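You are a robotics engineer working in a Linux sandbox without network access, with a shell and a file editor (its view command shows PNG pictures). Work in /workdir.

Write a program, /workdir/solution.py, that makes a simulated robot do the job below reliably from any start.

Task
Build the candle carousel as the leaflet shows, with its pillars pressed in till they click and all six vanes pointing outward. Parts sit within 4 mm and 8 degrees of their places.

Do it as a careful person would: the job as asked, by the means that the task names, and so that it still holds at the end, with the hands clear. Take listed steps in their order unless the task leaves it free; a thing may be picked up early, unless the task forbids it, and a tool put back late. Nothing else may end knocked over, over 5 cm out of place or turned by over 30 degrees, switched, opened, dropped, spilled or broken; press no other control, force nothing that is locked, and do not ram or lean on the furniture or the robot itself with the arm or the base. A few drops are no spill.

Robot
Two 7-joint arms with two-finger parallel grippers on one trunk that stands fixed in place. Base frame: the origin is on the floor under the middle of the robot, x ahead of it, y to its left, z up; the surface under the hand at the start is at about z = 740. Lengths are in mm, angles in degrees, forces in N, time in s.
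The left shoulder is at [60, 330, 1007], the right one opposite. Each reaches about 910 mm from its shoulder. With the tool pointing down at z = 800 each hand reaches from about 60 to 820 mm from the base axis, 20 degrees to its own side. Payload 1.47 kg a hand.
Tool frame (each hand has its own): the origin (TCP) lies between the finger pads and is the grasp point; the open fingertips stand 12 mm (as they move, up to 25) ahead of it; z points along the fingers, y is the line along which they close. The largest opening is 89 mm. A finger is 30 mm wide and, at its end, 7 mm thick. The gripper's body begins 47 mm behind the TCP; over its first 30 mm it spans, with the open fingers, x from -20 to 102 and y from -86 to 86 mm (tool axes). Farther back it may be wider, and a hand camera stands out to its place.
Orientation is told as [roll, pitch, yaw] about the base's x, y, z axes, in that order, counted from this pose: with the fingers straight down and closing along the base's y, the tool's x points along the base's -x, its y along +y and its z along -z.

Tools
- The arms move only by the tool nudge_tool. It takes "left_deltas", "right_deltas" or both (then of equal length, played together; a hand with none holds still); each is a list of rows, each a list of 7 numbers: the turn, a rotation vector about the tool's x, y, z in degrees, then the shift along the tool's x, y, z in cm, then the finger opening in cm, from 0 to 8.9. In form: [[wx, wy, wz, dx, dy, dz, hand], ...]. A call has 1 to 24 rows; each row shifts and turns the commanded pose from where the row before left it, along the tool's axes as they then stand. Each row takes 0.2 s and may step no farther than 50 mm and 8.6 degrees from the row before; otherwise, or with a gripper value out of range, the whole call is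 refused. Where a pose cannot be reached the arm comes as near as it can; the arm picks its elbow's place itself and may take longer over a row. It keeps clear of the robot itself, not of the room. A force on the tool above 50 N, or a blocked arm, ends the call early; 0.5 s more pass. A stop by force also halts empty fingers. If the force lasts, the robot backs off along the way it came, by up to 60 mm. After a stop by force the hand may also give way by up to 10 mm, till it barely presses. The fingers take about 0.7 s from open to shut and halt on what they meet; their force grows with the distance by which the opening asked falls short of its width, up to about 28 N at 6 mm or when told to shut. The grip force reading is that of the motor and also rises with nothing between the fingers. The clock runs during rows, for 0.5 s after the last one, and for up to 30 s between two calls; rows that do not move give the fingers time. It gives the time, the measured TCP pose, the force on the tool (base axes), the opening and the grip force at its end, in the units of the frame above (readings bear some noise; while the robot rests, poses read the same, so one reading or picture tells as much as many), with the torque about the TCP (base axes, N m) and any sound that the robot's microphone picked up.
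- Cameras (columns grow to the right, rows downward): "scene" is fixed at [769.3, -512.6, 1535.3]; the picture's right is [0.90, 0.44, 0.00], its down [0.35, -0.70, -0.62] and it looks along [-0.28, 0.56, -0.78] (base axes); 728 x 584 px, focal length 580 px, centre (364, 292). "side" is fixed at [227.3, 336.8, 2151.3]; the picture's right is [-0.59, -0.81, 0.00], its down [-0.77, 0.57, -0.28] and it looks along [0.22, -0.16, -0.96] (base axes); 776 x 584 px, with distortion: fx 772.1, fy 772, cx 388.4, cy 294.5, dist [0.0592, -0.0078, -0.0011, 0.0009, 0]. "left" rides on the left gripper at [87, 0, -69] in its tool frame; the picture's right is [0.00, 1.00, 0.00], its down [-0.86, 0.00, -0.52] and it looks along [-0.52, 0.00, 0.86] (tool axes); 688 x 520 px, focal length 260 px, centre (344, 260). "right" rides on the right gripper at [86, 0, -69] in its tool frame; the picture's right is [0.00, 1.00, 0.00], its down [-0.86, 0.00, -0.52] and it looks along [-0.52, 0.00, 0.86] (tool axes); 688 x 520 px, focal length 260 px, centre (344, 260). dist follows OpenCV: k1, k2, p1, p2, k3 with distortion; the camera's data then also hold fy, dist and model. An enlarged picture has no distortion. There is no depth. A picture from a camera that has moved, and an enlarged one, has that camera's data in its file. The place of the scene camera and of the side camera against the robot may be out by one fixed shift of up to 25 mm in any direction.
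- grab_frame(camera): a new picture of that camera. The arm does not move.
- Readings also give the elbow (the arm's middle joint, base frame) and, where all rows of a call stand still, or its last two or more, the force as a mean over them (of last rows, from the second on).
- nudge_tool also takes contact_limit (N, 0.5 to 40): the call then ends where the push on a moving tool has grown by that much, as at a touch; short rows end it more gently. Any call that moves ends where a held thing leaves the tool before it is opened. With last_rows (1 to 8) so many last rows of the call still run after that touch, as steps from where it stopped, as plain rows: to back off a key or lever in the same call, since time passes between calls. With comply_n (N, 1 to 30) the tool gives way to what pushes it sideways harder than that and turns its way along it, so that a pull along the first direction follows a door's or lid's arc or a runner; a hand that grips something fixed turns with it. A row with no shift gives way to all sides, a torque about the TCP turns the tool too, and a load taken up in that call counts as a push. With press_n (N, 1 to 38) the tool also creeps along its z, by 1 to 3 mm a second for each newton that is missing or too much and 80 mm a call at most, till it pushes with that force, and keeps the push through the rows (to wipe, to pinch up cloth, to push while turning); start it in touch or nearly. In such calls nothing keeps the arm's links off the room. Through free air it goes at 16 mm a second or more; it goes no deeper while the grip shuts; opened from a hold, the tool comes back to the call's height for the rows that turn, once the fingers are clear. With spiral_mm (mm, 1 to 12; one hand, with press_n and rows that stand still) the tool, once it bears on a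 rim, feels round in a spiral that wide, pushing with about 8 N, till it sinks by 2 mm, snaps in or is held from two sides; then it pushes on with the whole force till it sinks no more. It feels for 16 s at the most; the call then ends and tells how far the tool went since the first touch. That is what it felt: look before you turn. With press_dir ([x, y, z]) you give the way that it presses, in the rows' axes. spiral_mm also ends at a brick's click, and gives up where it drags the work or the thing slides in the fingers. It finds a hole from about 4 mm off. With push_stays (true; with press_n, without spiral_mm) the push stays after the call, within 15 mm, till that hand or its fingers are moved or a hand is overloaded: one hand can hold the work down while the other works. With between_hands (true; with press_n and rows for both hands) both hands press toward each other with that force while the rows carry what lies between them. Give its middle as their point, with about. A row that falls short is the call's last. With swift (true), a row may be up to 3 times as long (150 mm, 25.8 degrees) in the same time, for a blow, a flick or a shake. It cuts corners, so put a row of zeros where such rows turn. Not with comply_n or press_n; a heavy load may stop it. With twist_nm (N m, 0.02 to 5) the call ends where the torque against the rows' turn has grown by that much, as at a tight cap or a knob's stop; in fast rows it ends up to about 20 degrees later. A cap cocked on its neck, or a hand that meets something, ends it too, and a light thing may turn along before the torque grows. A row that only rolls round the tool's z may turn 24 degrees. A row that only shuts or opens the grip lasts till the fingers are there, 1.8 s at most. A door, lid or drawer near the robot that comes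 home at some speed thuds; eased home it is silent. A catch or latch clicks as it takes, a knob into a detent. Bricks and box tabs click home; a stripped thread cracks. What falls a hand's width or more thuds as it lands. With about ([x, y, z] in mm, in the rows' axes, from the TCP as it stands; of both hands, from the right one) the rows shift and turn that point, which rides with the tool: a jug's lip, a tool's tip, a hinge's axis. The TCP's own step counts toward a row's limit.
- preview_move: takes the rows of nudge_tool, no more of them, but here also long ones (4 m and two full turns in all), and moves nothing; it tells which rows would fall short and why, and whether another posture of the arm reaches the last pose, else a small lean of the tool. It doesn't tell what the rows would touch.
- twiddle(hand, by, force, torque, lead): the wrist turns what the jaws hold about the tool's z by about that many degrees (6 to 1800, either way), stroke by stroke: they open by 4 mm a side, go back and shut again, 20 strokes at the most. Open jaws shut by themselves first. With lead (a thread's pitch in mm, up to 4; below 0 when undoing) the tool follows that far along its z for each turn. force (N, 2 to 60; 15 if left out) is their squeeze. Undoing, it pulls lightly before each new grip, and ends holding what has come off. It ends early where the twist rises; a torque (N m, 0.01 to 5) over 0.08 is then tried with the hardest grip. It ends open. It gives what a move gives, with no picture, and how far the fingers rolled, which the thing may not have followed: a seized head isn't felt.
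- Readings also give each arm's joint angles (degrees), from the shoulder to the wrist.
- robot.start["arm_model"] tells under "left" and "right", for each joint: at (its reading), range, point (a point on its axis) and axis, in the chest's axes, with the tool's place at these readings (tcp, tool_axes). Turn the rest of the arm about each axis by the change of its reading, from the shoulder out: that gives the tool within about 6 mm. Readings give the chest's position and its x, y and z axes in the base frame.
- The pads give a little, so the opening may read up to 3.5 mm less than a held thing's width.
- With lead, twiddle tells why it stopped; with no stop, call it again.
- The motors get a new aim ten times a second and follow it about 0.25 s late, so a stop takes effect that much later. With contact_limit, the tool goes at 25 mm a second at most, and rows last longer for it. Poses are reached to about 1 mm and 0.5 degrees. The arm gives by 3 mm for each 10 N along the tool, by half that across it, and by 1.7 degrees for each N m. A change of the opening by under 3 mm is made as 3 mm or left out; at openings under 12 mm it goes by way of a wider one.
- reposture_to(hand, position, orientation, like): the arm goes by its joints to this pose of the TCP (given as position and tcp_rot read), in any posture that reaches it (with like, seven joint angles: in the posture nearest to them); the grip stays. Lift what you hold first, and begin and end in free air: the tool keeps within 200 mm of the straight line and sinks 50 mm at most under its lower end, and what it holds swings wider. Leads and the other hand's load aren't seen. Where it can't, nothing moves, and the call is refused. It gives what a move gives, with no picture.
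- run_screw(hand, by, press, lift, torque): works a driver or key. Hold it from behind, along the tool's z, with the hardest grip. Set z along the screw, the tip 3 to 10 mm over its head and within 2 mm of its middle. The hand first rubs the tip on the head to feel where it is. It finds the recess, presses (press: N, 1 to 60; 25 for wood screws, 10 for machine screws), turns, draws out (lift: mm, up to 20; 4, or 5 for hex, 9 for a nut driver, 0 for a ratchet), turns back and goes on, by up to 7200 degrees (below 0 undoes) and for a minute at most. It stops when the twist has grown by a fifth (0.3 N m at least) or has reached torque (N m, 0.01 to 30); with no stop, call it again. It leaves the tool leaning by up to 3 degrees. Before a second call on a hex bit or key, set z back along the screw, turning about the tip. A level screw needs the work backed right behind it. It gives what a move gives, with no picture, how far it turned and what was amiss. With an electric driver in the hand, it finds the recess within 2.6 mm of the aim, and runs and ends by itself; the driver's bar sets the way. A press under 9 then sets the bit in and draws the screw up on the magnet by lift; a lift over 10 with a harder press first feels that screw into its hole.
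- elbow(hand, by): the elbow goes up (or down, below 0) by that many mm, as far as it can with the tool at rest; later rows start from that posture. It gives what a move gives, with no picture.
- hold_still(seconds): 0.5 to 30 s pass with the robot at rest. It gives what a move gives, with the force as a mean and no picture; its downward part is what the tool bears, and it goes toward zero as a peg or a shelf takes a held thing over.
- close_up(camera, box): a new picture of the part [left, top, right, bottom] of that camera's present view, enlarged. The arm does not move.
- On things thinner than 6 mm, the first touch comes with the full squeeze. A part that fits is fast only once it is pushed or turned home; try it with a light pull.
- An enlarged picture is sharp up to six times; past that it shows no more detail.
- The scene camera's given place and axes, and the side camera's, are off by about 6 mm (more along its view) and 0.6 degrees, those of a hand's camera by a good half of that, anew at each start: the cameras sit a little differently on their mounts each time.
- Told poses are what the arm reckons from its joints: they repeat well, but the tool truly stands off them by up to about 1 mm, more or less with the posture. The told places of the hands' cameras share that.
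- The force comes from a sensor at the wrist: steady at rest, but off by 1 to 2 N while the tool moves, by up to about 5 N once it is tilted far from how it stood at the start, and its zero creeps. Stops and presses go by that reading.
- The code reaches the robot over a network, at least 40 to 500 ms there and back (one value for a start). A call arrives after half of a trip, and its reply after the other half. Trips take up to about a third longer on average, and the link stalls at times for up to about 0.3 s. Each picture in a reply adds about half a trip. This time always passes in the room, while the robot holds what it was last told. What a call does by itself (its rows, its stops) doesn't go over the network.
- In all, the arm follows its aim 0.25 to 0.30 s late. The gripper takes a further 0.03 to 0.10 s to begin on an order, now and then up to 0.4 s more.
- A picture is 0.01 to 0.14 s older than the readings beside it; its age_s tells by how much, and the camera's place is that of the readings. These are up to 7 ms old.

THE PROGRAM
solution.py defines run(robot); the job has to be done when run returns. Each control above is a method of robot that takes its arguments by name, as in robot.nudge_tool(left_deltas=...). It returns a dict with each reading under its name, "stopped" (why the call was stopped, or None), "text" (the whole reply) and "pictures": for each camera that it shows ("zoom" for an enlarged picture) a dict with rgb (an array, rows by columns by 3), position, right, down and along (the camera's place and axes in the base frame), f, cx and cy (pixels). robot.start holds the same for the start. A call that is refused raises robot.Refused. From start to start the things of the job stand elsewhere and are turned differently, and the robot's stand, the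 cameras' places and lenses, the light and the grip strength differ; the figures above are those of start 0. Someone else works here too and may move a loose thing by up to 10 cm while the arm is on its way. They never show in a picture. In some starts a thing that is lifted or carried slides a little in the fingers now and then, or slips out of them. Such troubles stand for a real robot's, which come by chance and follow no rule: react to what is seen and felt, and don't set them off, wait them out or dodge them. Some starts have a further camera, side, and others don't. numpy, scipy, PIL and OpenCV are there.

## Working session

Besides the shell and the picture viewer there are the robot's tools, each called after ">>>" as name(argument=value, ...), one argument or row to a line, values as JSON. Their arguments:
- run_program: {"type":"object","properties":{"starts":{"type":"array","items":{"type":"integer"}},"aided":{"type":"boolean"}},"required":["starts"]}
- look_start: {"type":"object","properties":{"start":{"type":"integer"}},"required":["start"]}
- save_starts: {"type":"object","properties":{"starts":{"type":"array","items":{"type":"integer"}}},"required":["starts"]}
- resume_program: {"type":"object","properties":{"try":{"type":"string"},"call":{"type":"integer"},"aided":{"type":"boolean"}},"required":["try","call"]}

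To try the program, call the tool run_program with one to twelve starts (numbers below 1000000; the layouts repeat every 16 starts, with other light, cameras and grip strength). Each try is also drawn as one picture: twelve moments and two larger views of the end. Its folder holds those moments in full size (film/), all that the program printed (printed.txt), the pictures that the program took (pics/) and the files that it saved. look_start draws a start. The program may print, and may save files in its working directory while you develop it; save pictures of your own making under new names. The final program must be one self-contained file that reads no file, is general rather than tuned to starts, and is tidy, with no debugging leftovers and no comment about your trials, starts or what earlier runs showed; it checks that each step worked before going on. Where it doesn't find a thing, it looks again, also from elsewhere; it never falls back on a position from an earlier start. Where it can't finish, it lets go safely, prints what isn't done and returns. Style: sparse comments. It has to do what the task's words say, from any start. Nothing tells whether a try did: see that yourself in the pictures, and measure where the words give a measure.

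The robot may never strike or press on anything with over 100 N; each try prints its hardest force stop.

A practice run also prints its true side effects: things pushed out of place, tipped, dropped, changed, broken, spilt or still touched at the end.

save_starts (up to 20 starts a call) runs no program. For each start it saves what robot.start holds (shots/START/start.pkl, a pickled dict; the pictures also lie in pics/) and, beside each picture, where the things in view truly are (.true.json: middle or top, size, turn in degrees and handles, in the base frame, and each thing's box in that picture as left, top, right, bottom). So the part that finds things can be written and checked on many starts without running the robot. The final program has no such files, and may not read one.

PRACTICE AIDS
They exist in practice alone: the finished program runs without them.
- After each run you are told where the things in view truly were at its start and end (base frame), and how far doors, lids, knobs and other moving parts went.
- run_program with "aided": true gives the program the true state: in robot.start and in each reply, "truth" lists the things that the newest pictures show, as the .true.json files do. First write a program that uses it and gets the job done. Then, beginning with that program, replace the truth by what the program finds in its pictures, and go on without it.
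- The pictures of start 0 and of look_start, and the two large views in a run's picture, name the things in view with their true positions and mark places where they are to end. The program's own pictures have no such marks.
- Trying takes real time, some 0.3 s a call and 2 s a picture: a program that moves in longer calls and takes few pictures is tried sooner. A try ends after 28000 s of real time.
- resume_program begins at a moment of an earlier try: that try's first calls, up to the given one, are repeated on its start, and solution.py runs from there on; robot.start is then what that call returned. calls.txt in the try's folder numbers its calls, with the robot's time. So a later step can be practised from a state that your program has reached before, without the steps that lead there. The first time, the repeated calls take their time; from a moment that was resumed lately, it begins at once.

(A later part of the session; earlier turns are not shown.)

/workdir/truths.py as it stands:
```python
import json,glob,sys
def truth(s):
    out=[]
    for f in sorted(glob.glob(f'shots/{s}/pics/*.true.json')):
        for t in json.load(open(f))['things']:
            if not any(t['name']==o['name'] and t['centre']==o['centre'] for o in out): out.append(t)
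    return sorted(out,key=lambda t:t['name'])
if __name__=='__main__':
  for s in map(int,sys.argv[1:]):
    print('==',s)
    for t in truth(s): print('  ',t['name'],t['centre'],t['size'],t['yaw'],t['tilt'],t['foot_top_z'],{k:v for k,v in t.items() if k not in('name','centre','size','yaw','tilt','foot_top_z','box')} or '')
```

View /workdir/v/scenes0.png

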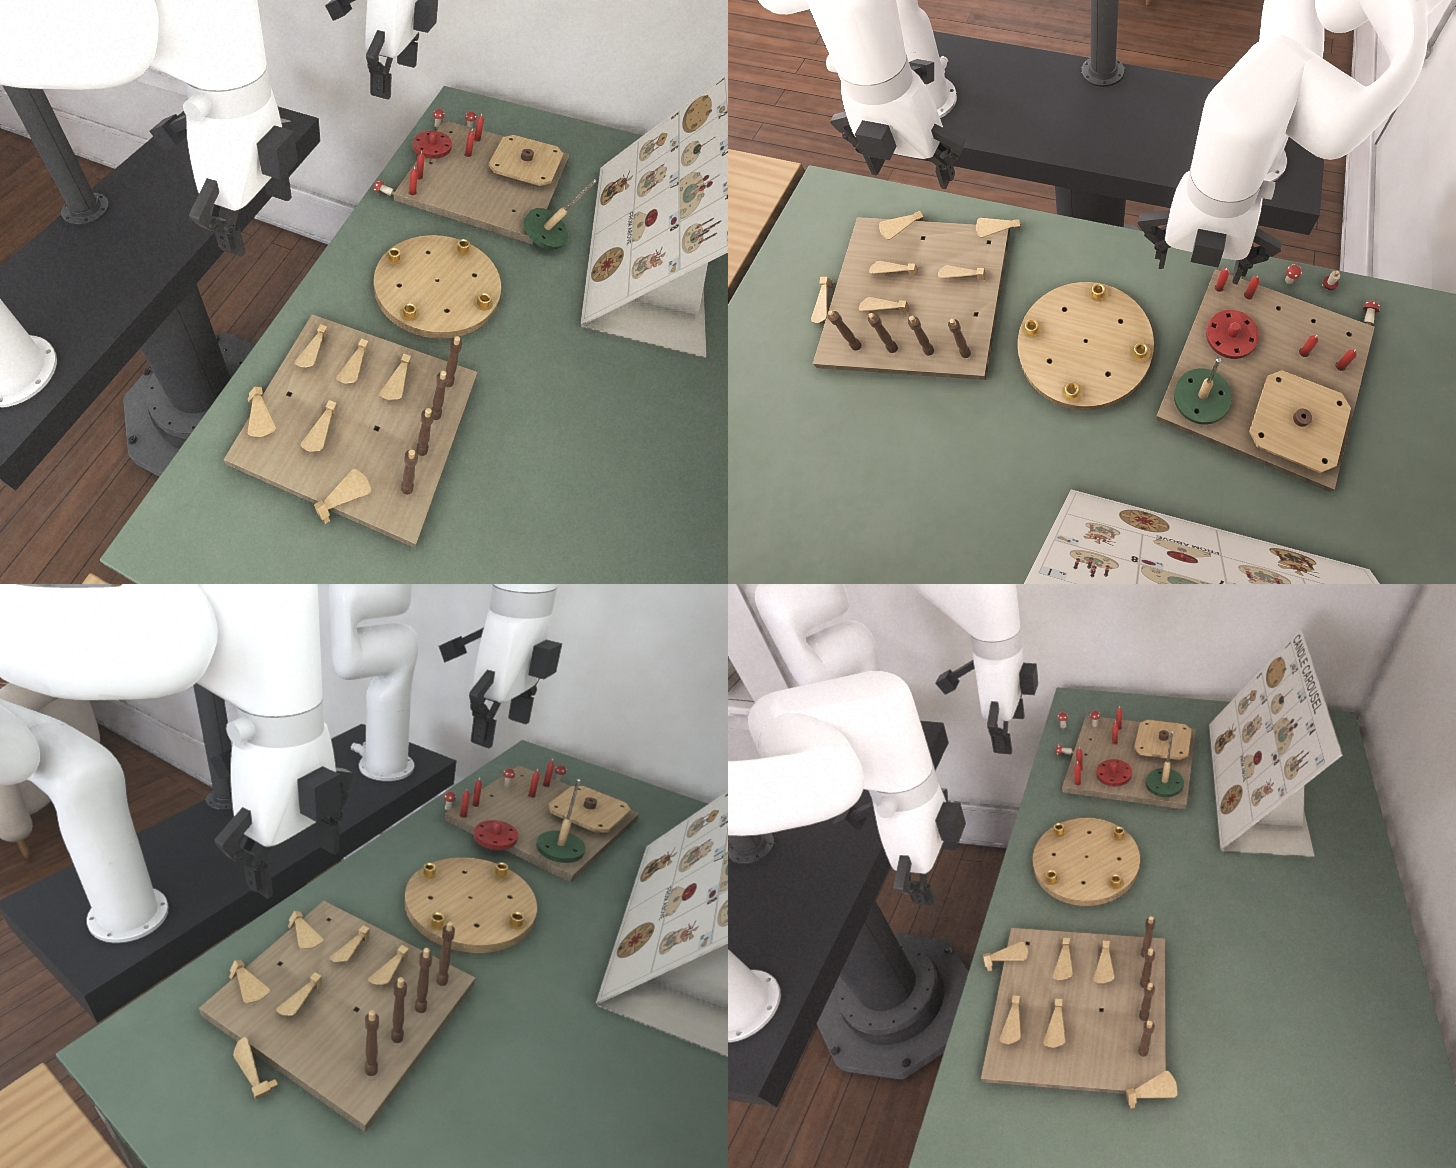

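View /workdir/v/scenes1.png

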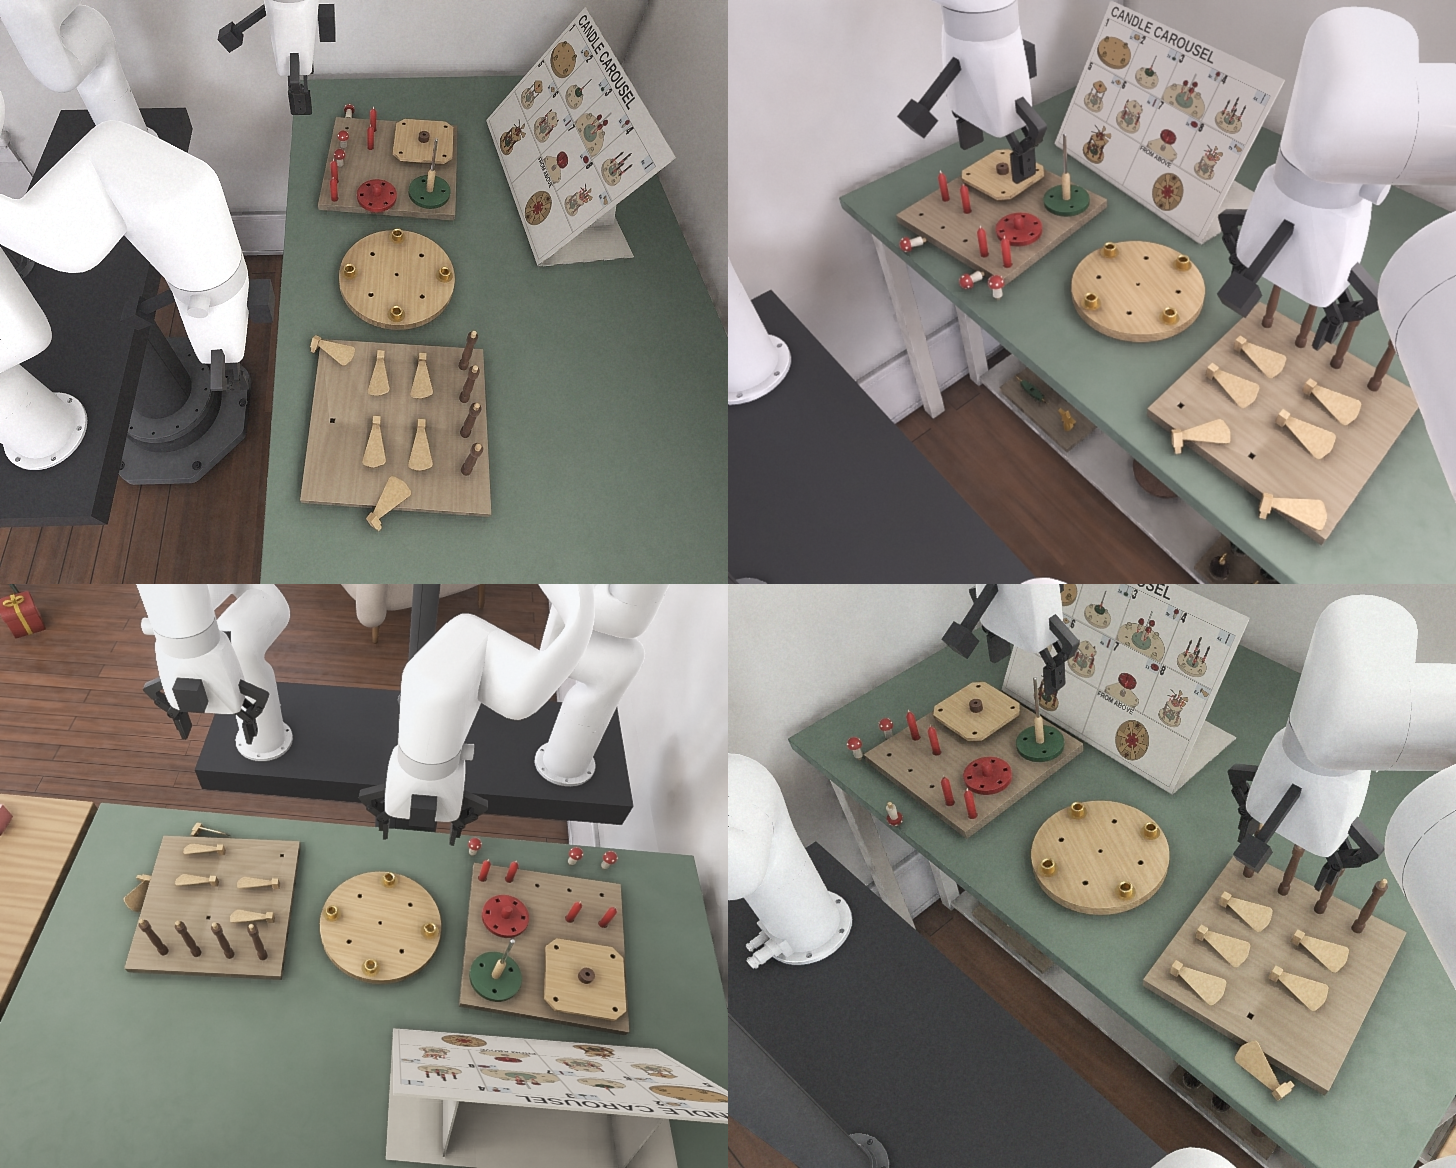

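View /workdir/v/scenes2.png

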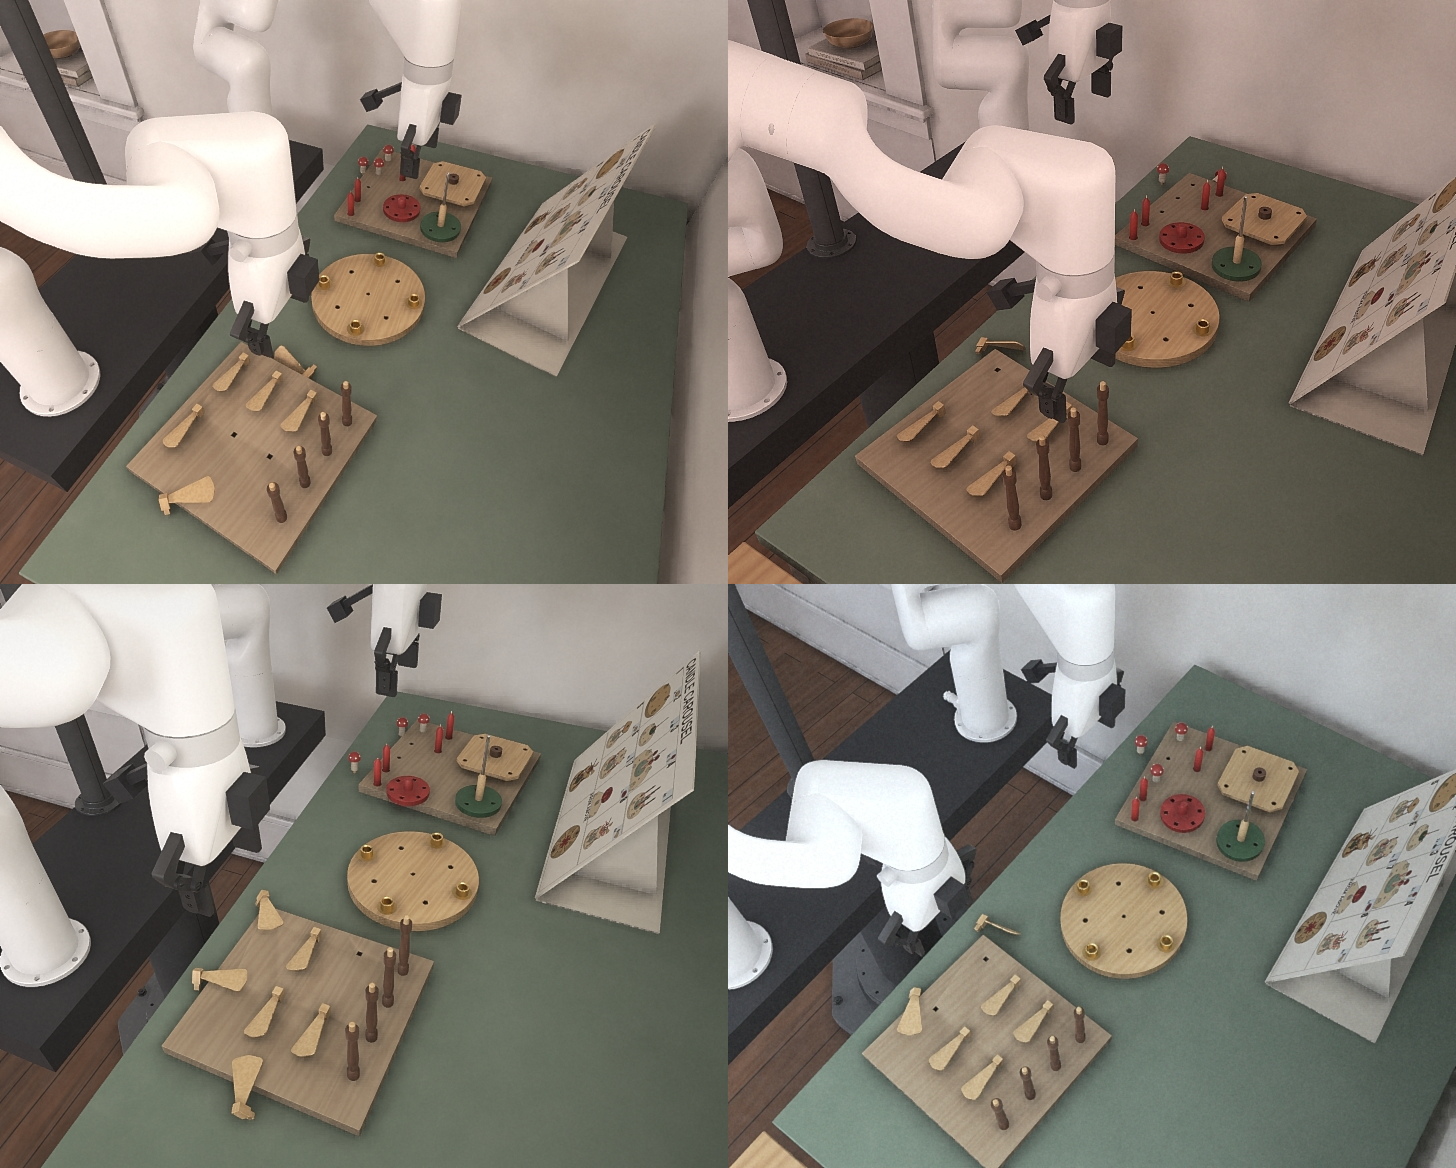

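View /workdir/v/scenes3.png

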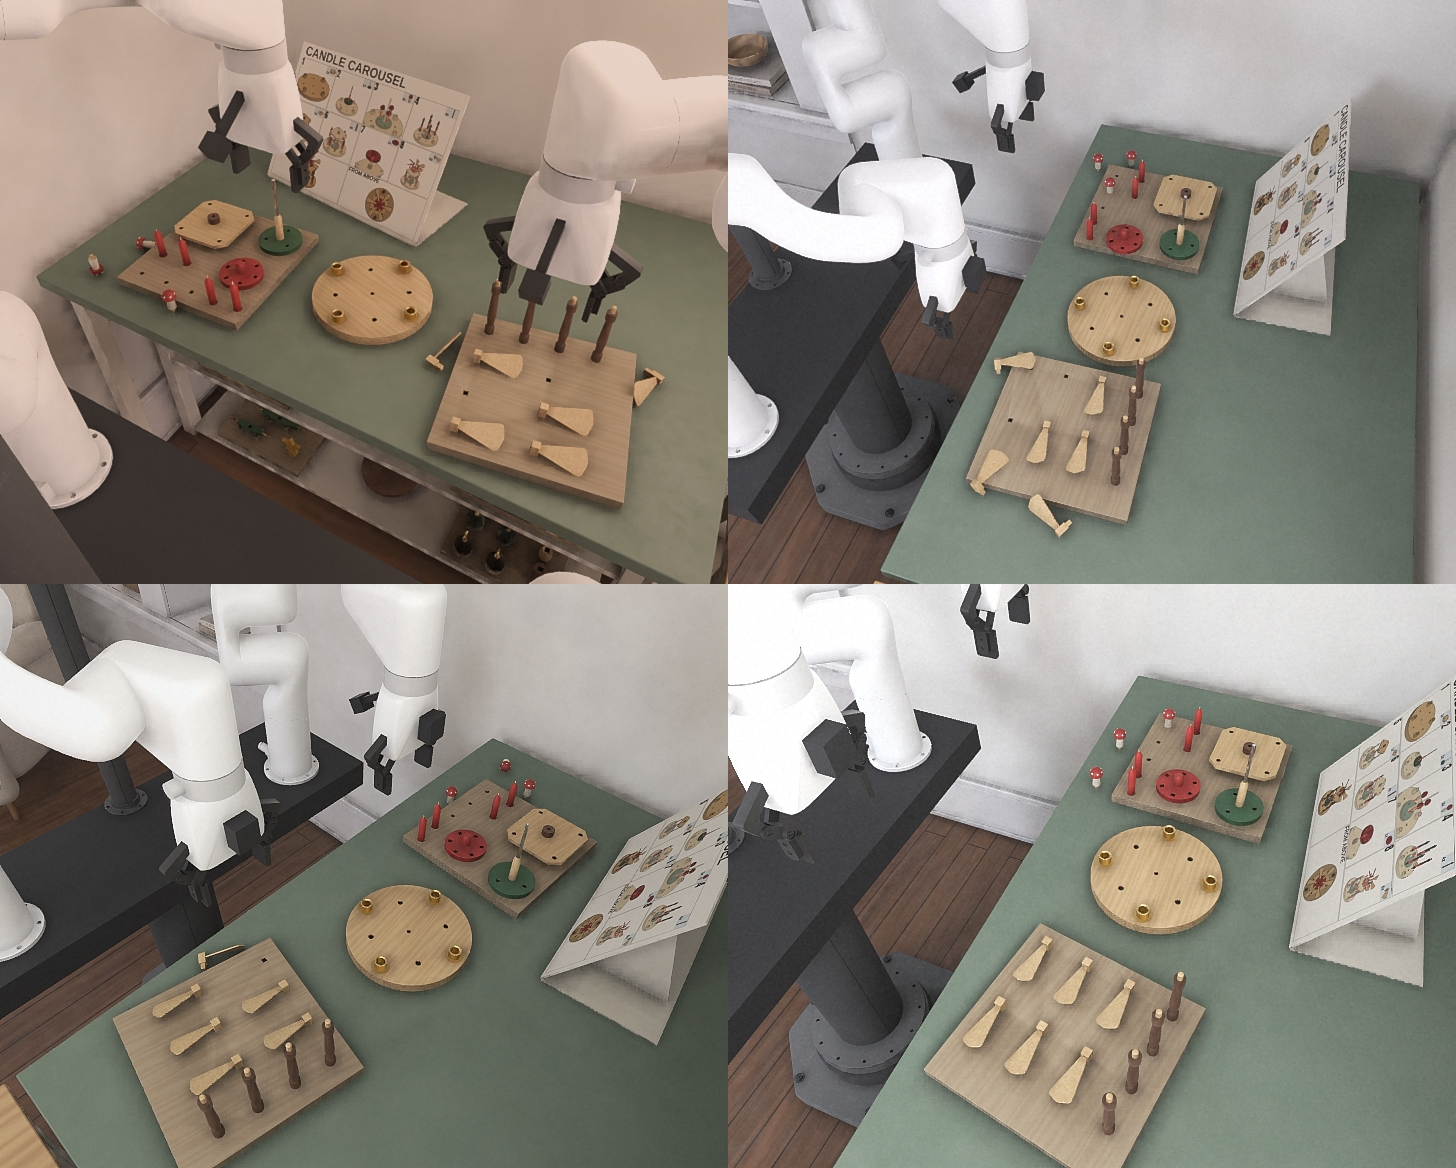

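```bash
cd /workdir && python3 - <<'E'
from truths import truth
for s in range(16):
    T=truth(s)
    d={}
    for t in T: d.setdefault(t['name'],[]).append('(%d %d %d y%d t%d)'%(*t['centre'],t['yaw'],t['tilt']))
    print('==',s)
    for k,v in d.items():
        if 'candle' in k: v=v[:1]+[str(len(v))]
        print('  ',k.split()[-1],' '.join(v))
E
```

```text
== 0
   base (589 113 758 y-99 t0)
   plate (635 482 777 y-90 t0)
   vane (468 -103 763 y-87 t3) (447 -232 755 y-51 t35) (538 -100 763 y-87 t3) (544 -214 763 y-87 t3) (608 -96 763 y-87 t3) (615 -285 755 y61 t31)
   turntable (744 315 816 y-178 t21)
   hub (442 455 774 y128 t0)
   toadstool (421 543 763 y126 t0) (487 565 763 y-70 t0) (406 297 750 y54 t78)
   candle (520 520 779 y-90 t0) 3
== 1
   base (512 113 758 y-90 t0)
   plate (566 452 777 y-100 t0)
   vane (330 -90 755 y-68 t33) (366 -257 755 y-45 t35) (443 -116 763 y-81 t3) (461 -229 763 y-81 t3) (540 -326 751 y12 t12) (531 -218 763 y-81 t3)
   turntable (561 307 823 y-100 t0)
   hub (447 337 774 y-100 t0)
   toadstool (352 555 750 y78 t78) (307 487 763 y-14 t180) (316 420 763 y135 t0)
   candle (460 510 779 y-100 t0) 3
== 2
   base (465 62 758 y-93 t0)
   plate (498 431 777 y-92 t0)
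   vane (314 -178 755 y-23 t31) (328 -302 755 y-15 t32) (398 -156 763 y-84 t3) (409 -270 763 y-84 t3) (468 -149 763 y-84 t3) (436 -378 752 y160 t90)
   turntable (512 287 823 y-92 t0)
   hub (404 239 774 y179 t0)
   toadstool (390 520 763 y79 t0) (322 418 772 y-92 t0) (274 272 763 y6 t0)
   candle (384 474 779 y-92 t0) 3
== 3
   base (591 58 758 y-132 t0)
   plate (723 440 777 y-93 t0)
   vane (484 -186 755 y22 t35) (524 -302 763 y-87 t3) (587 -183 763 y-87 t3) (593 -298 763 y-87 t3) (657 -179 763 y-87 t3) (753 -379 755 y24 t29)
   turntable (735 295 823 y-93 t0)
   hub (618 312 774 y-93 t0)
   toadstool (551 488 772 y-93 t0) (470 483 763 y14 t0) (492 388 750 y89 t78)
   candle (611 484 779 y-93 t0) 3
== 4
   base (639 -51 758 y-94 t0)
   plate (717 299 777 y-98 t0)
   vane (519 -207 755 y-29 t32) (605 -460 755 y48 t31) (598 -256 763 y-96 t3) (587 -370 763 y-96 t3) (668 -262 763 y-96 t3) (657 -377 763 y-96 t3)
   turntable (717 153 823 y-98 t0)
   hub (609 146 774 y3 t0)
   toadstool (553 418 750 y2 t78) (541 302 772 y-98 t0) (533 245 772 y-98 t0)
   candle (608 352 779 y-98 t0) 3
== 5
   base (588 35 758 y-104 t0)
   plate (621 418 777 y-84 t0)
   vane (436 -218 755 y-38 t34) (432 -361 755 y-61 t31) (526 -196 763 y-88 t3) (531 -311 763 y-88 t3) (596 -194 763 y-88 t3) (601 -308 763 y-88 t3)
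   turntable (656 277 823 y-84 t0)
   hub (538 274 774 y-84 t0)
   toadstool (410 243 750 y-88 t79) (392 389 750 y-96 t78) (417 185 763 y122 t0)
   candle (502 443 779 y-84 t0) 3
== 6
   base (495 -24 758 y-95 t0)
   plate (564 323 777 y-94 t0)
   vane (331 -381 752 y74 t90) (380 -375 763 y-87 t3) (443 -256 763 y-87 t3) (450 -371 763 y-87 t3) (513 -251 763 y-86 t3) (478 -482 752 y-7 t90)
   turntable (575 178 823 y-94 t0)
   hub (459 195 774 y-94 t0)
   toadstool (320 388 763 y-48 t0) (318 326 763 y2 t0) (317 137 763 y85 t0)
   candle (452 368 779 y-94 t0) 3
== 7
   base (444 97 758 y-113 t0)
   plate (535 482 777 y-90 t0)
   vane (358 -154 763 y-83 t3) (325 -289 750 y77 t74) (428 -145 763 y-83 t3) (442 -259 763 y-83 t3) (497 -136 763 y-83 t3) (512 -250 763 y-83 t3)
   turntable (555 338 823 y-90 t0)
   hub (438 348 774 y-90 t0)
   toadstool (395 568 763 y-47 t0) (327 569 763 y-73 t0) (275 399 763 y-119 t180)
   candle (420 520 779 y-90 t0) 3
== 8
   base (465 51 758 y-82 t0)
   plate (513 428 777 y-90 t0)
   vane (328 -208 763 y-98 t3) (313 -322 763 y-98 t3) (398 -217 763 y-98 t3) (379 -410 755 y39 t31) (467 -227 763 y-98 t3) (407 -138 752 y168 t90)
   turntable (532 284 823 y-90 t0)
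   hub (435 306 774 y89 t0)
   toadstool (338 467 772 y-90 t0) (338 409 772 y-90 t0) (298 410 763 y79 t0)
   candle (398 467 779 y-90 t0) 3
== 9
   base (504 135 758 y-87 t0)
   plate (554 465 777 y-93 t0)
   vane (339 -58 752 y15 t90) (350 -250 763 y-97 t3) (434 -144 763 y-97 t3) (420 -258 763 y-97 t3) (503 -153 763 y-97 t3) (489 -267 763 y-97 t3)
   turntable (566 321 823 y-93 t0)
   hub (449 337 774 y-93 t0)
   toadstool (410 570 750 y171 t80) (316 507 763 y25 t0) (317 295 763 y127 t0)
   candle (441 510 779 y-93 t0) 3
== 10
   base (524 11 758 y-99 t0)
   plate (574 382 777 y-97 t0)
   vane (336 -151 755 y-53 t32) (449 -415 755 y110 t35) (431 -204 763 y-92 t3) (428 -319 763 y-92 t3) (336 -290 755 y13 t32) (498 -321 763 y-92 t3)
   turntable (577 236 823 y-97 t0)
   hub (445 219 774 y-94 t0)
   toadstool (405 440 772 y-97 t0) (363 424 763 y-106 t0) (317 267 763 y-52 t0)
   candle (465 433 779 y-97 t0) 3
== 11
   base (556 105 758 y-92 t0)
   plate (595 494 777 y-81 t0)
   vane (393 -37 752 y7 t90) (379 -236 755 y-57 t31) (483 -131 763 y-94 t3) (475 -246 763 y-94 t3) (553 -136 763 y-94 t3) (544 -251 763 y-94 t3)
   turntable (638 355 823 y-81 t0)
   hub (521 346 774 y-81 t0)
   toadstool (416 503 772 y-81 t0) (367 438 763 y-120 t0) (435 388 772 y-81 t0)
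   candle (476 513 779 y-81 t0) 3
== 12
   base (572 120 758 y-103 t0)
   plate (589 493 777 y-88 t0)
   vane (384 -157 763 y-81 t3) (402 -270 763 y-81 t3) (519 -51 752 y-15 t90) (471 -259 763 y-81 t3) (522 -135 763 y-81 t3) (604 -347 752 y158 t90)
   turntable (616 350 823 y-88 t0)
   hub (498 355 774 y-88 t0)
   toadstool (489 584 750 y160 t78) (384 615 763 y41 t180) (377 419 763 y123 t0)
   candle (473 526 779 y-88 t0) 3
== 13
   base (650 99 758 y-91 t0)
   plate (697 468 777 y-90 t0)
   vane (487 -69 755 y21 t35) (527 -286 755 y75 t32) (647 -323 752 y152 t90) (594 -215 763 y-88 t3) (660 -97 763 y-88 t3) (664 -212 763 y-88 t3)
   turntable (716 324 823 y-90 t0)
   hub (598 304 774 y-23 t0)
   toadstool (541 569 763 y-104 t0) (522 449 772 y-90 t0) (467 534 763 y-139 t0)
   candle (583 507 779 y-90 t0) 3
== 14
   base (570 144 758 y-81 t0)
   plate (618 510 777 y-93 t0)
   vane (375 -106 752 y57 t90) (405 -210 763 y-102 t3) (497 -112 763 y-102 t3) (474 -224 763 y-102 t3) (566 -126 763 y-102 t3) (542 -239 763 y-102 t3)
   turntable (632 365 823 y-93 t0)
   hub (515 381 774 y-93 t0)
   toadstool (402 482 763 y179 t0) (413 679 750 y-162 t78) (509 619 763 y-11 t0)
   candle (505 553 779 y-93 t0) 3
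== 15
   base (646 200 758 y-86 t0)
   plate (721 542 777 y-91 t0)
   vane (534 -27 763 y-99 t3) (515 -140 763 y-99 t3) (603 -38 763 y-99 t3) (584 -152 763 y-99 t3) (672 -50 763 y-99 t3) (653 -163 763 y-99 t3)
   turntable (737 398 823 y-91 t0)
   hub (620 411 774 y-91 t0)
   toadstool (547 585 772 y-91 t0) (472 500 763 y138 t0) (471 376 763 y124 t0)
   candle (607 583 779 y-91 t0) 3
```

```bash
cd /workdir && cat > solution.py <<'E'
import numpy as np
def run(robot):
    print(robot.start.keys())
    r=robot.close_up(camera='scene',box=[320,0,570,250])
    print(r['text'])
    print({k:v for k,v in r['pictures']['zoom'].items() if k!='rgb'}, r['pictures']['zoom']['rgb'].shape)
    # tilt left hand toward leaflet
    r=robot.nudge_tool(left_deltas=[[0,-5,0,0,0,0,8.9]]*6)
    print(r['text']); print(r['pictures'].keys())
    r=robot.grab_frame(camera='left')
    print(r['text']); print(r['pictures'].keys())
    r=robot.close_up(camera='left',box=[240,150,480,330])
    print(r['text'])
    print({k:v for k,v in r['pictures']['zoom'].items() if k!='rgb'}, r['pictures']['zoom']['rgb'].shape)
    r=robot.preview_move(left_deltas=[[0,0,0,-30,0,0,8.9],[0,0,0,-30,0,0,8.9]])
    print(r)
E
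```

```text
(no output)
```

>>> run_program(
  starts=[5],
  aided=true,
)

```text
start 5: the program ran to its end; ended at 3 s after 5 calls; force stops 0; side effects: none; picture: runs/002_start5/film.png
truly, at the start (base frame, mm): carousel base middle [588.0, 35.0, 758.0], turned -104.0 degrees; green turntable middle [656.0, 277.0, 823.0], turned -84.0 degrees; red toadstool middle [410.0, 243.0, 750.0], turned -88.0 degrees; red toadstool middle [392.0, 389.0, 750.0], turned -96.0 degrees; red toadstool middle [417.0, 185.0, 763.0], turned 122.0 degrees; carousel top plate middle [621.0, 418.0, 777.0], turned -84.0 degrees; red fan hub middle [538.0, 274.0, 774.0], turned -84.0 degrees; fan vane middle [436.0, -218.0, 755.0], turned -38.0 degrees; fan vane middle [432.0, -361.0, 755.0], turned -61.0 degrees; fan vane middle [526.0, -196.0, 763.0], turned -88.0 degrees; fan vane middle [531.0, -311.0, 763.0], turned -88.0 degrees; fan vane middle [596.0, -194.0, 763.0], turned -88.0 degrees; fan vane middle [601.0, -308.0, 763.0], turned -88.0 degrees; thin red candle middle [502.0, 443.0, 779.0], turned -84.0 degrees; thin red candle middle [508.0, 385.0, 779.0], turned -84.0 degrees; thin red candle middle [457.0, 269.0, 779.0], turned -84.0 degrees
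truly, at the end (base frame, mm): carousel base middle [588.0, 35.0, 758.0], turned -104.0 degrees; green turntable middle [656.0, 277.0, 823.0], turned -84.0 degrees; red toadstool middle [410.0, 243.0, 750.0], turned -88.0 degrees; red toadstool middle [392.0, 389.0, 750.0], turned -96.0 degrees; red toadstool middle [417.0, 185.0, 763.0], turned 122.0 degrees; carousel top plate middle [621.0, 418.0, 777.0], turned -84.0 degrees; red fan hub middle [538.0, 274.0, 774.0], turned -84.0 degrees; fan vane middle [436.0, -218.0, 755.0], turned -38.0 degrees; fan vane middle [432.0, -361.0, 755.0], turned -61.0 degrees; fan vane middle [526.0, -196.0, 763.0], turned -88.0 degrees; fan vane middle [531.0, -311.0, 763.0], turned -88.0 degrees; fan vane middle [596.0, -194.0, 763.0], turned -88.0 degrees; fan vane middle [601.0, -308.0, 763.0], turned -88.0 degrees; thin red candle middle [502.0, 443.0, 779.0], turned -84.0 degrees; thin red candle middle [508.0, 385.0, 779.0], turned -84.0 degrees; thin red candle middle [457.0, 269.0, 779.0], turned -84.0 degrees
reaches the last pose from here)', 'left hand would fall short': 'row 2 (row 2: the arm is stretched; short by 246.0 mm and 0.0 degrees; no clear posture reaches the last pose from here)', 'truth': [{'name': 'carousel base', 'centre': [588.0, 35.0, 758.0], 'size': [216.0, 216.0, 36.0], 'yaw': -104.0, 'tilt': 0, 'foot_top_z': [740.0, 776.0]}, {'name': 'green turntable', 'centre': [656.0, 277.0, 823.0], 'size': [86.0, 86.0, 161.0], 'yaw': -84.0, 'tilt': 0, 'foot_top_z': [742.0, 903.0]}, {'name': 'red toadstool', 'centre': [410.0, 243.0, 750.0], 'size': [25.0, 25.0, 47.0], 'yaw': -88.0, 'tilt': 79, 'foot_top_z': [731.0, 769.0]}, {'name': 'red toadstool', 'centre': [392.0, 389.0, 750.0], 'size': [25.0, 25.0, 47.0], 'yaw':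 -96.0, 'tilt': 78, 'foot_top_z': [733.0, 768.0]}, {'name': 'red toadstool', 'centre': [417.0, 185.0, 763.0], 'size': [25.0, 25.0, 47.0], 'yaw': 122.0, 'tilt': 0, 'foot_top_z': [740.0, 787.0]}, {'name': 'carousel top plate', 'centre': [621.0, 418.0, 777.0], 'size': [128.0, 128.0, 22.0], 'yaw': -84.0, 'tilt': 0, 'foot_top_z': [766.0, 788.0]}, {'name': 'red fan hub', 'centre': [538.0, 274.0, 774.0], 'size': [82.0, 82.0, 33.0], 'yaw': -84.0, 'tilt': 0, 'foot_top_z': [758.0, 791.0]}, {'name': 'fan vane', 'centre': [436.0, -218.0, 755.0], 'size': [77.0, 35.0, 34.0], 'yaw': -38.0, 'tilt': 34, 'foot_top_z': [731.0, 780.0]}, {'name': 'fan vane', 'centre': [432.0, -361.0, 755.0], 'size': [77.0, 35.0, 34.0], 'yaw': -61.0, 'tilt': 31, 'foot_top_z': [730.0, 780.0]}, {'name': 'fan vane', 'centre': [526.0, -196.0, 763.0], 'size': [77.0, 35.0, 34.0], 'yaw': -88.0, 'tilt': 3, 'foot_top_z': [744.0, 783.0]}, {'name': 'fan vane', 'centre': [531.0, -311.0, 763.0], 'size': [77.0, 35.0, 34.0], 'yaw': -88.0, 'tilt': 3, 'foot_top_z': [744.0, 783.0]}, {'name': 'fan vane', 'centre': [596.0, -194.0, 763.0], 'size': [77.0, 35.0, 34.0], 'yaw': -88.0, 'tilt': 3, 'foot_top_z': [744.0, 783.0]}, {'name': 'fan vane', 'centre': [601.0, -308.0, 763.0], 'size': [77.0, 35.0, 34.0], 'yaw': -88.0, 'tilt': 3, 'foot_top_z': [744.0, 783.0]}, {'name': 'thin red candle', 'centre': [502.0, 443.0, 779.0], 'size': [14.0, 14.0, 74.0], 'yaw': -84.0, 'tilt': 0, 'foot_top_z': [742.0, 816.0]}, {'name': 'thin red candle', 'centre': [508.0, 385.0, 779.0], 'size': [14.0, 14.0, 74.0], 'yaw': -84.0, 'tilt': 0, 'foot_top_z': [742.0, 816.0]}, {'name': 'thin red candle', 'centre': [457.0, 269.0, 779.0], 'size': [14.0, 14.0, 74.0], 'yaw': -84.0, 'tilt': 0, 'foot_top_z': [742.0, 816.0]}], 'pictures': {}}
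```

```bash
cd /workdir && ls -R runs/002_start5; cut -c1-400 runs/002_start5/printed.txt | head -70; cat runs/002_start5/calls.txt
```

```text
runs/002_start5:
calls.txt
film
film.png
pics
printed.txt
solution.py

runs/002_start5/film:
00_0s.png
01_0s.png
02_0s.png
03_0s.png
04_0s.png
05_0s.png
06_3s.png
07_3s.png
08_3s.png
09_3s.png
10_3s.png
11_3s.png

runs/002_start5/pics:
000_left.json
000_left.png
000_right.json
000_right.png
000_scene.json
000_scene.png
000_side.json
000_side.png
001_zoom.json
001_zoom.png
003_left.json
003_left.png
004_zoom.json
004_zoom.png
dict_keys(['stopped', 'text', 'clock', 'left_position', 'left_tcp_rot', 'left_force', 'left_wrist_torque', 'left_grip_width', 'left_grip_force', 'left_joint angles', 'left_elbow', 'right_position', 'right_tcp_rot', 'right_force', 'right_wrist_torque', 'right_grip_width', 'right_grip_force', 'right_joint angles', 'right_elbow', 'chest position', 'chest axes', 'truth', 'pictures', 'arm_model'])
2.34 times; it has an f, cx and cy of its own
{'position': array([  -3.1, -462.8, 1512.9]), 'right': array([ 0.7149, -0.6992,  0.    ]), 'down': array([-0.4967, -0.5078, -0.7039]), 'along': array([ 0.4922,  0.5032, -0.7103]), 'f': 1538.2, 'cx': 174.8, 'cy': 682.1, 'age_s': 0.036} (584, 728, 3)
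clock: 2.1
left_position: [380.3, 91.6, 1077.2]
left_tcp_rot: [-0.1, -30.0, -0.2]
left_force: [-0.1, 0.5, 0.6]
left_wrist_torque: [-0.04, 0.03, -0.07]
left_grip_width: 88.8
left_grip_force: 0.0
left_joint angles: [46.2, -32.6, 0.6, 137.3, -25.4, 56.3, -122.8]
left_elbow: [-18.9, 411.9, 1282.1]
right_position: [442.6, -270.6, 1038.9]
right_tcp_rot: [0.0, 0.2, 0.0]
right_force: [-0.7, 0.1, 0.2]
right_wrist_torque: [0.0, -0.09, 0.0]
right_grip_width: 88.8
right_grip_force: 0.1
right_joint angles: [90.7, -47.0, -58.0, 120.1, -38.2, 89.7, -136.5]
right_elbow: [107.0, -525.0, 1226.8]
left joints allow a turn about the tool's z of: [60.0, -350.0]
chest position: [-0.4, 0.2, 1007.0]
chest axes: [[1.0, 0.0, 0.0002], [0.0, 1.0, -0.0002], [-0.0002, 0.0002, 1.0]]
dict_keys([])
taken
dict_keys(['left'])
2.87 times; it has an f, cx and cy of its own
{'position': array([ 270.1,   92.8, 1094.8]), 'right': array([ 5.9e-03,  1.0e+00, -7.0e-04]), 'down': array([ 0.4834, -0.0022,  0.8754]), 'along': array([ 0.8754, -0.0054, -0.4834]), 'f': 744.5, 'cx': 298.1, 'cy': 317.3, 'age_s': 0.04} (520, 688, 3)
{'stopped': None, 'text': 'left hand would fall short: row 2 (row 2: the arm is stretched; short by 246.0 mm and 0.0 degrees; no clear posture reaches the last pose from here)', 'left hand would fall short': 'row 2 (row 2: the arm is stretched; short by 246.0 mm and 0.0 degrees; no clear posture reaches the last pose from here)', 'truth': [{'name': 'carousel base', 'centre': [588.0, 35.0, 758.0], 
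1 0.1 s close_up
2 2.1 s nudge_tool
3 2.3 s grab_frame
4 2.5 s close_up
5 2.7 s preview_move
```

View /workdir/runs/002_start5/pics/001_zoom.png

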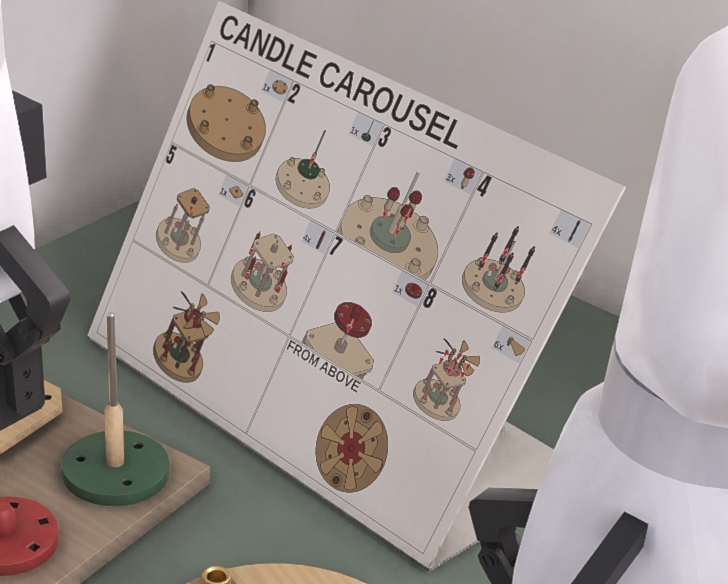

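View /workdir/runs/002_start5/pics/003_left.png

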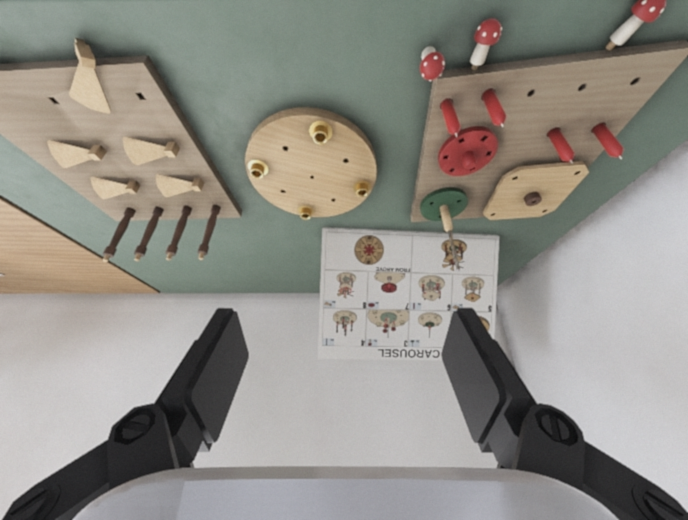

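```bash
cd /workdir
mkdir -p dev && cat > dev/lib0.py <<'E'
import numpy as np, cv2
from scipy.spatial.transform import Rotation as Rot
R0=np.diag([-1.,1.,-1.])
def rpy(r,p,y): return Rot.from_euler('xyz',[r,p,y],degrees=True).as_matrix()@R0
class Bot:
    def __init__(s,robot):
        s.r=robot; s.last=robot.start
        s.p={h:np.array(robot.start[h+'_position']) for h in('left','right')}
        s.R={h:rpy(*robot.start[h+'_tcp_rot']) for h in('left','right')}
        s.g={h:min(89.,robot.start[h+'_grip_width']) for h in('left','right')}
    def sync(s,h):
        s.p[h]=np.array(s.last[h+'_position']); s.R[h]=rpy(*s.last[h+'_tcp_rot'])
    def move(s,h,p=None,R=None,g=None,step=40,rstep=8,hold=0,**kw):
        p=s.p[h] if p is None else np.array(p,float); R=s.R[h] if R is None else R
        if g is not None: s.g[h]=g
        rv=Rot.from_matrix(s.R[h].T@R).as_rotvec(degrees=True)
        n=max(1,int(np.ceil(max(np.linalg.norm(p-s.p[h])/step,np.linalg.norm(rv)/rstep))))
        d=(p-s.p[h])/n; rows=[]; Rc=s.R[h]; dR=Rot.from_rotvec(rv/n,degrees=True).as_matrix()
        for i in range(n):
            rows.append([*map(float,rv/n),*map(float,Rc.T@d/10),s.g[h]/10]); Rc=Rc@dR
        rows+=[[0,0,0,0,0,0,s.g[h]/10]]*hold
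        for i in range(0,len(rows),24):
            s.last=s.r.nudge_tool(**{h+'_deltas':rows[i:i+24]},**kw)
            if s.last['stopped']: break
        s.p[h]=p;s.R[h]=R
        e=np.array(s.last[h+'_position'])-p
        if s.last['stopped'] or np.linalg.norm(e)>2.5: print('  !',h,p.round(1),'err',e.round(1),s.last['stopped'])
        if s.last['stopped']: s.sync(h)
        return s.last
    def pic(s,c): return s.r.grab_frame(camera=c)['pictures'][c]
    def zoom(s,c,box): return s.r.close_up(camera=c,box=[int(round(b)) for b in box])['pictures']['zoom']
    def zoom_at(s,c,pic,P,half):
        u,v,z=proj(pic,np.array(P,float)); H,W=pic['rgb'].shape[:2]
        hh=max(half*pic['f']/z,H/12); hw=hh*W/H
        u=np.clip(u,hw,W-hw);v=np.clip(v,hh,H-hh)
        return s.zoom(c,[u-hw,v-hh,u+hw,v+hh])
def proj(pic,P):
    d=P-pic['position']; z=d@pic['along']
    return pic['cx']+pic['f']*(d@pic['right'])/z, pic['cy']+pic['f']*(d@pic['down'])/z, z
E
cat > dev/e1.py <<'E'
def run(robot):
    b=Bot(robot)
    b.move('left',[560,200,1010],rpy(0,-25,0))
    p=b.pic('left')
    b.move('left',[690,240,980],rpy(0,-35,0))
    p=b.pic('left')
    for box in ([130,40,344,200],[300,40,514,200],[130,160,344,320],[300,160,514,320]):
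        b.zoom('left',box)
E
cat dev/lib0.py dev/e1.py > solution.py
```

```text
(no output)
```

>>> run_program(
  starts=[5],
)

```text
start 5: the program ran to its end; ended at 5 s after 8 calls; force stops 0; side effects: none; picture: runs/003_start5/film.png
truly, at the start (base frame, mm): carousel base middle [588.0, 35.0, 758.0], turned -104.0 degrees; green turntable middle [656.0, 277.0, 823.0], turned -84.0 degrees; red toadstool middle [410.0, 243.0, 750.0], turned -88.0 degrees; red toadstool middle [392.0, 389.0, 750.0], turned -96.0 degrees; red toadstool middle [417.0, 185.0, 763.0], turned 122.0 degrees; carousel top plate middle [621.0, 418.0, 777.0], turned -84.0 degrees; red fan hub middle [538.0, 274.0, 774.0], turned -84.0 degrees; fan vane middle [436.0, -218.0, 755.0], turned -38.0 degrees; fan vane middle [432.0, -361.0, 755.0], turned -61.0 degrees; fan vane middle [526.0, -196.0, 763.0], turned -88.0 degrees; fan vane middle [531.0, -311.0, 763.0], turned -88.0 degrees; fan vane middle [596.0, -194.0, 763.0], turned -88.0 degrees; fan vane middle [601.0, -308.0, 763.0], turned -88.0 degrees; thin red candle middle [502.0, 443.0, 779.0], turned -84.0 degrees; thin red candle middle [508.0, 385.0, 779.0], turned -84.0 degrees; thin red candle middle [457.0, 269.0, 779.0], turned -84.0 degrees
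truly, at the end (base frame, mm): carousel base middle [588.0, 35.0, 758.0], turned -104.0 degrees; green turntable middle [656.0, 277.0, 823.0], turned -84.0 degrees; red toadstool middle [410.0, 243.0, 750.0], turned -88.0 degrees; red toadstool middle [392.0, 389.0, 750.0], turned -96.0 degrees; red toadstool middle [417.0, 185.0, 763.0], turned 122.0 degrees; carousel top plate middle [621.0, 418.0, 777.0], turned -84.0 degrees; red fan hub middle [538.0, 274.0, 774.0], turned -84.0 degrees; fan vane middle [436.0, -218.0, 755.0], turned -38.0 degrees; fan vane middle [432.0, -361.0, 755.0], turned -61.0 degrees; fan vane middle [526.0, -196.0, 763.0], turned -88.0 degrees; fan vane middle [531.0, -311.0, 763.0], turned -88.0 degrees; fan vane middle [596.0, -194.0, 763.0], turned -88.0 degrees; fan vane middle [601.0, -308.0, 763.0], turned -88.0 degrees; thin red candle middle [502.0, 443.0, 779.0], turned -84.0 degrees; thin red candle middle [508.0, 385.0, 779.0], turned -84.0 degrees; thin red candle middle [457.0, 269.0, 779.0], turned -84.0 degrees
```

```bash
cd /workdir && cat > mont.py <<'E'
import sys,cv2,numpy as np,glob
# mont.py out cols scale files...
out,cols,sc=sys.argv[1],int(sys.argv[2]),float(sys.argv[3])
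ims=[cv2.imread(f) for f in sys.argv[4:]]
H=max(i.shape[0] for i in ims);W=max(i.shape[1] for i in ims)
H,W=int(H*sc),int(W*sc)
rows=(len(ims)+cols-1)//cols
o=np.zeros((rows*H,cols*W,3),np.uint8)
for k,(i,f) in enumerate(zip(ims,sys.argv[4:])):
    i=cv2.resize(i,(int(i.shape[1]*sc),int(i.shape[0]*sc)),interpolation=cv2.INTER_AREA if sc<1 else cv2.INTER_CUBIC)
    cv2.putText(i,f.split('/')[-1][:-4],(3,14),0,0.45,(0,255,255),1)
    o[k//cols*H:k//cols*H+i.shape[0],k%cols*W:k%cols*W+i.shape[1]]=i
cv2.imwrite(out,o)
E
ls runs/003_start5/pics; python3 mont.py v/a.png 2 1 runs/003_start5/pics/00[5-8]_zoom.png; cat runs/003_start5/printed.txt
```

```text
000_left.json
000_left.png
000_right.json
000_right.png
000_scene.json
000_scene.png
000_side.json
000_side.png
002_left.json
002_left.png
004_left.json
004_left.png
005_zoom.json
005_zoom.png
006_zoom.json
006_zoom.png
007_zoom.json
007_zoom.png
008_zoom.json
008_zoom.png
```

View /workdir/runs/003_start5/pics/004_left.png

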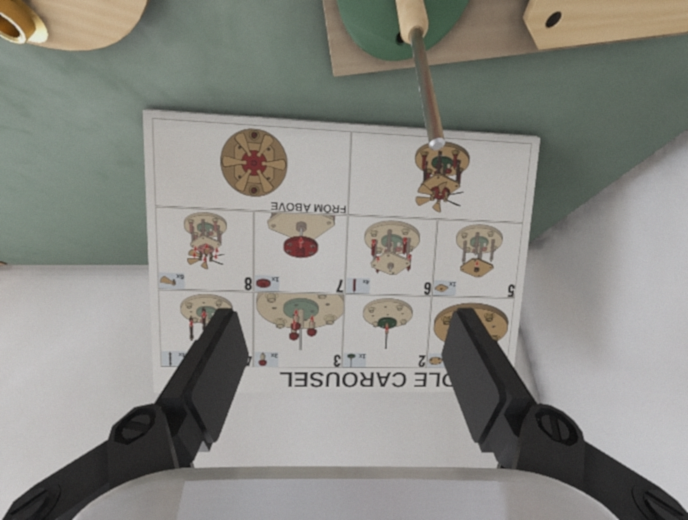

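```bash
cd /workdir && cat > dev/e1.py <<'E'
def run(robot):
    b=Bot(robot)
    b.move('left',[560,200,1010],rpy(0,-25,0))
    b.move('left',[690,240,980],rpy(0,-35,0))
    for box in ([190,115,320,213],[380,125,510,223],[150,200,350,300],[340,205,540,305],[235,285,450,375]):
        b.zoom('left',box)
    b.move('left',[600,100,1000],rpy(0,-10,0))
    b.move('left',[590,35,900],rpy(0,0,0))
    p=b.pic('left'); b.zoom_at('left',p,[588,35,758],110); b.zoom_at('left',p,[588,35,758],35); b.zoom_at('left',p,[500,57,770],25)
    b.move('left',[560,100,980],rpy(0,0,0))
    b.move('left',[520,280,980],rpy(0,0,0))
    b.move('left',[520,280,860],rpy(0,-20,0))
    p=b.pic('left'); b.zoom_at('left',p,[656,277,823],95);b.zoom_at('left',p,[538,274,774],45);b.zoom_at('left',p,[621,418,777],70);b.zoom_at('left',p,[457,269,779],45)
    b.move('left',[440,300,860],rpy(0,10,0))
    p=b.pic('left'); b.zoom_at('left',p,[410,243,750],30);b.zoom_at('left',p,[417,185,763],30);b.zoom_at('left',p,[392,389,750],30)
    b.move('right',[500,-260,860],rpy(0,0,0))
    p=b.pic('right')
    for P in ([436,-218,755],[526,-196,763],[432,-361,755],[531,-311,763]): b.zoom_at('right',p,P,42)
    b.move('right',[560,-260,830],rpy(0,-35,0))
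    p=b.pic('right')
    for P in ([526,-196,763],[601,-308,763],[670,-230,810]): b.zoom_at('right',p,P,42 if P[0]<660 else 70)
E
cat dev/lib0.py dev/e1.py > solution.py
```

```text
(no output)
```

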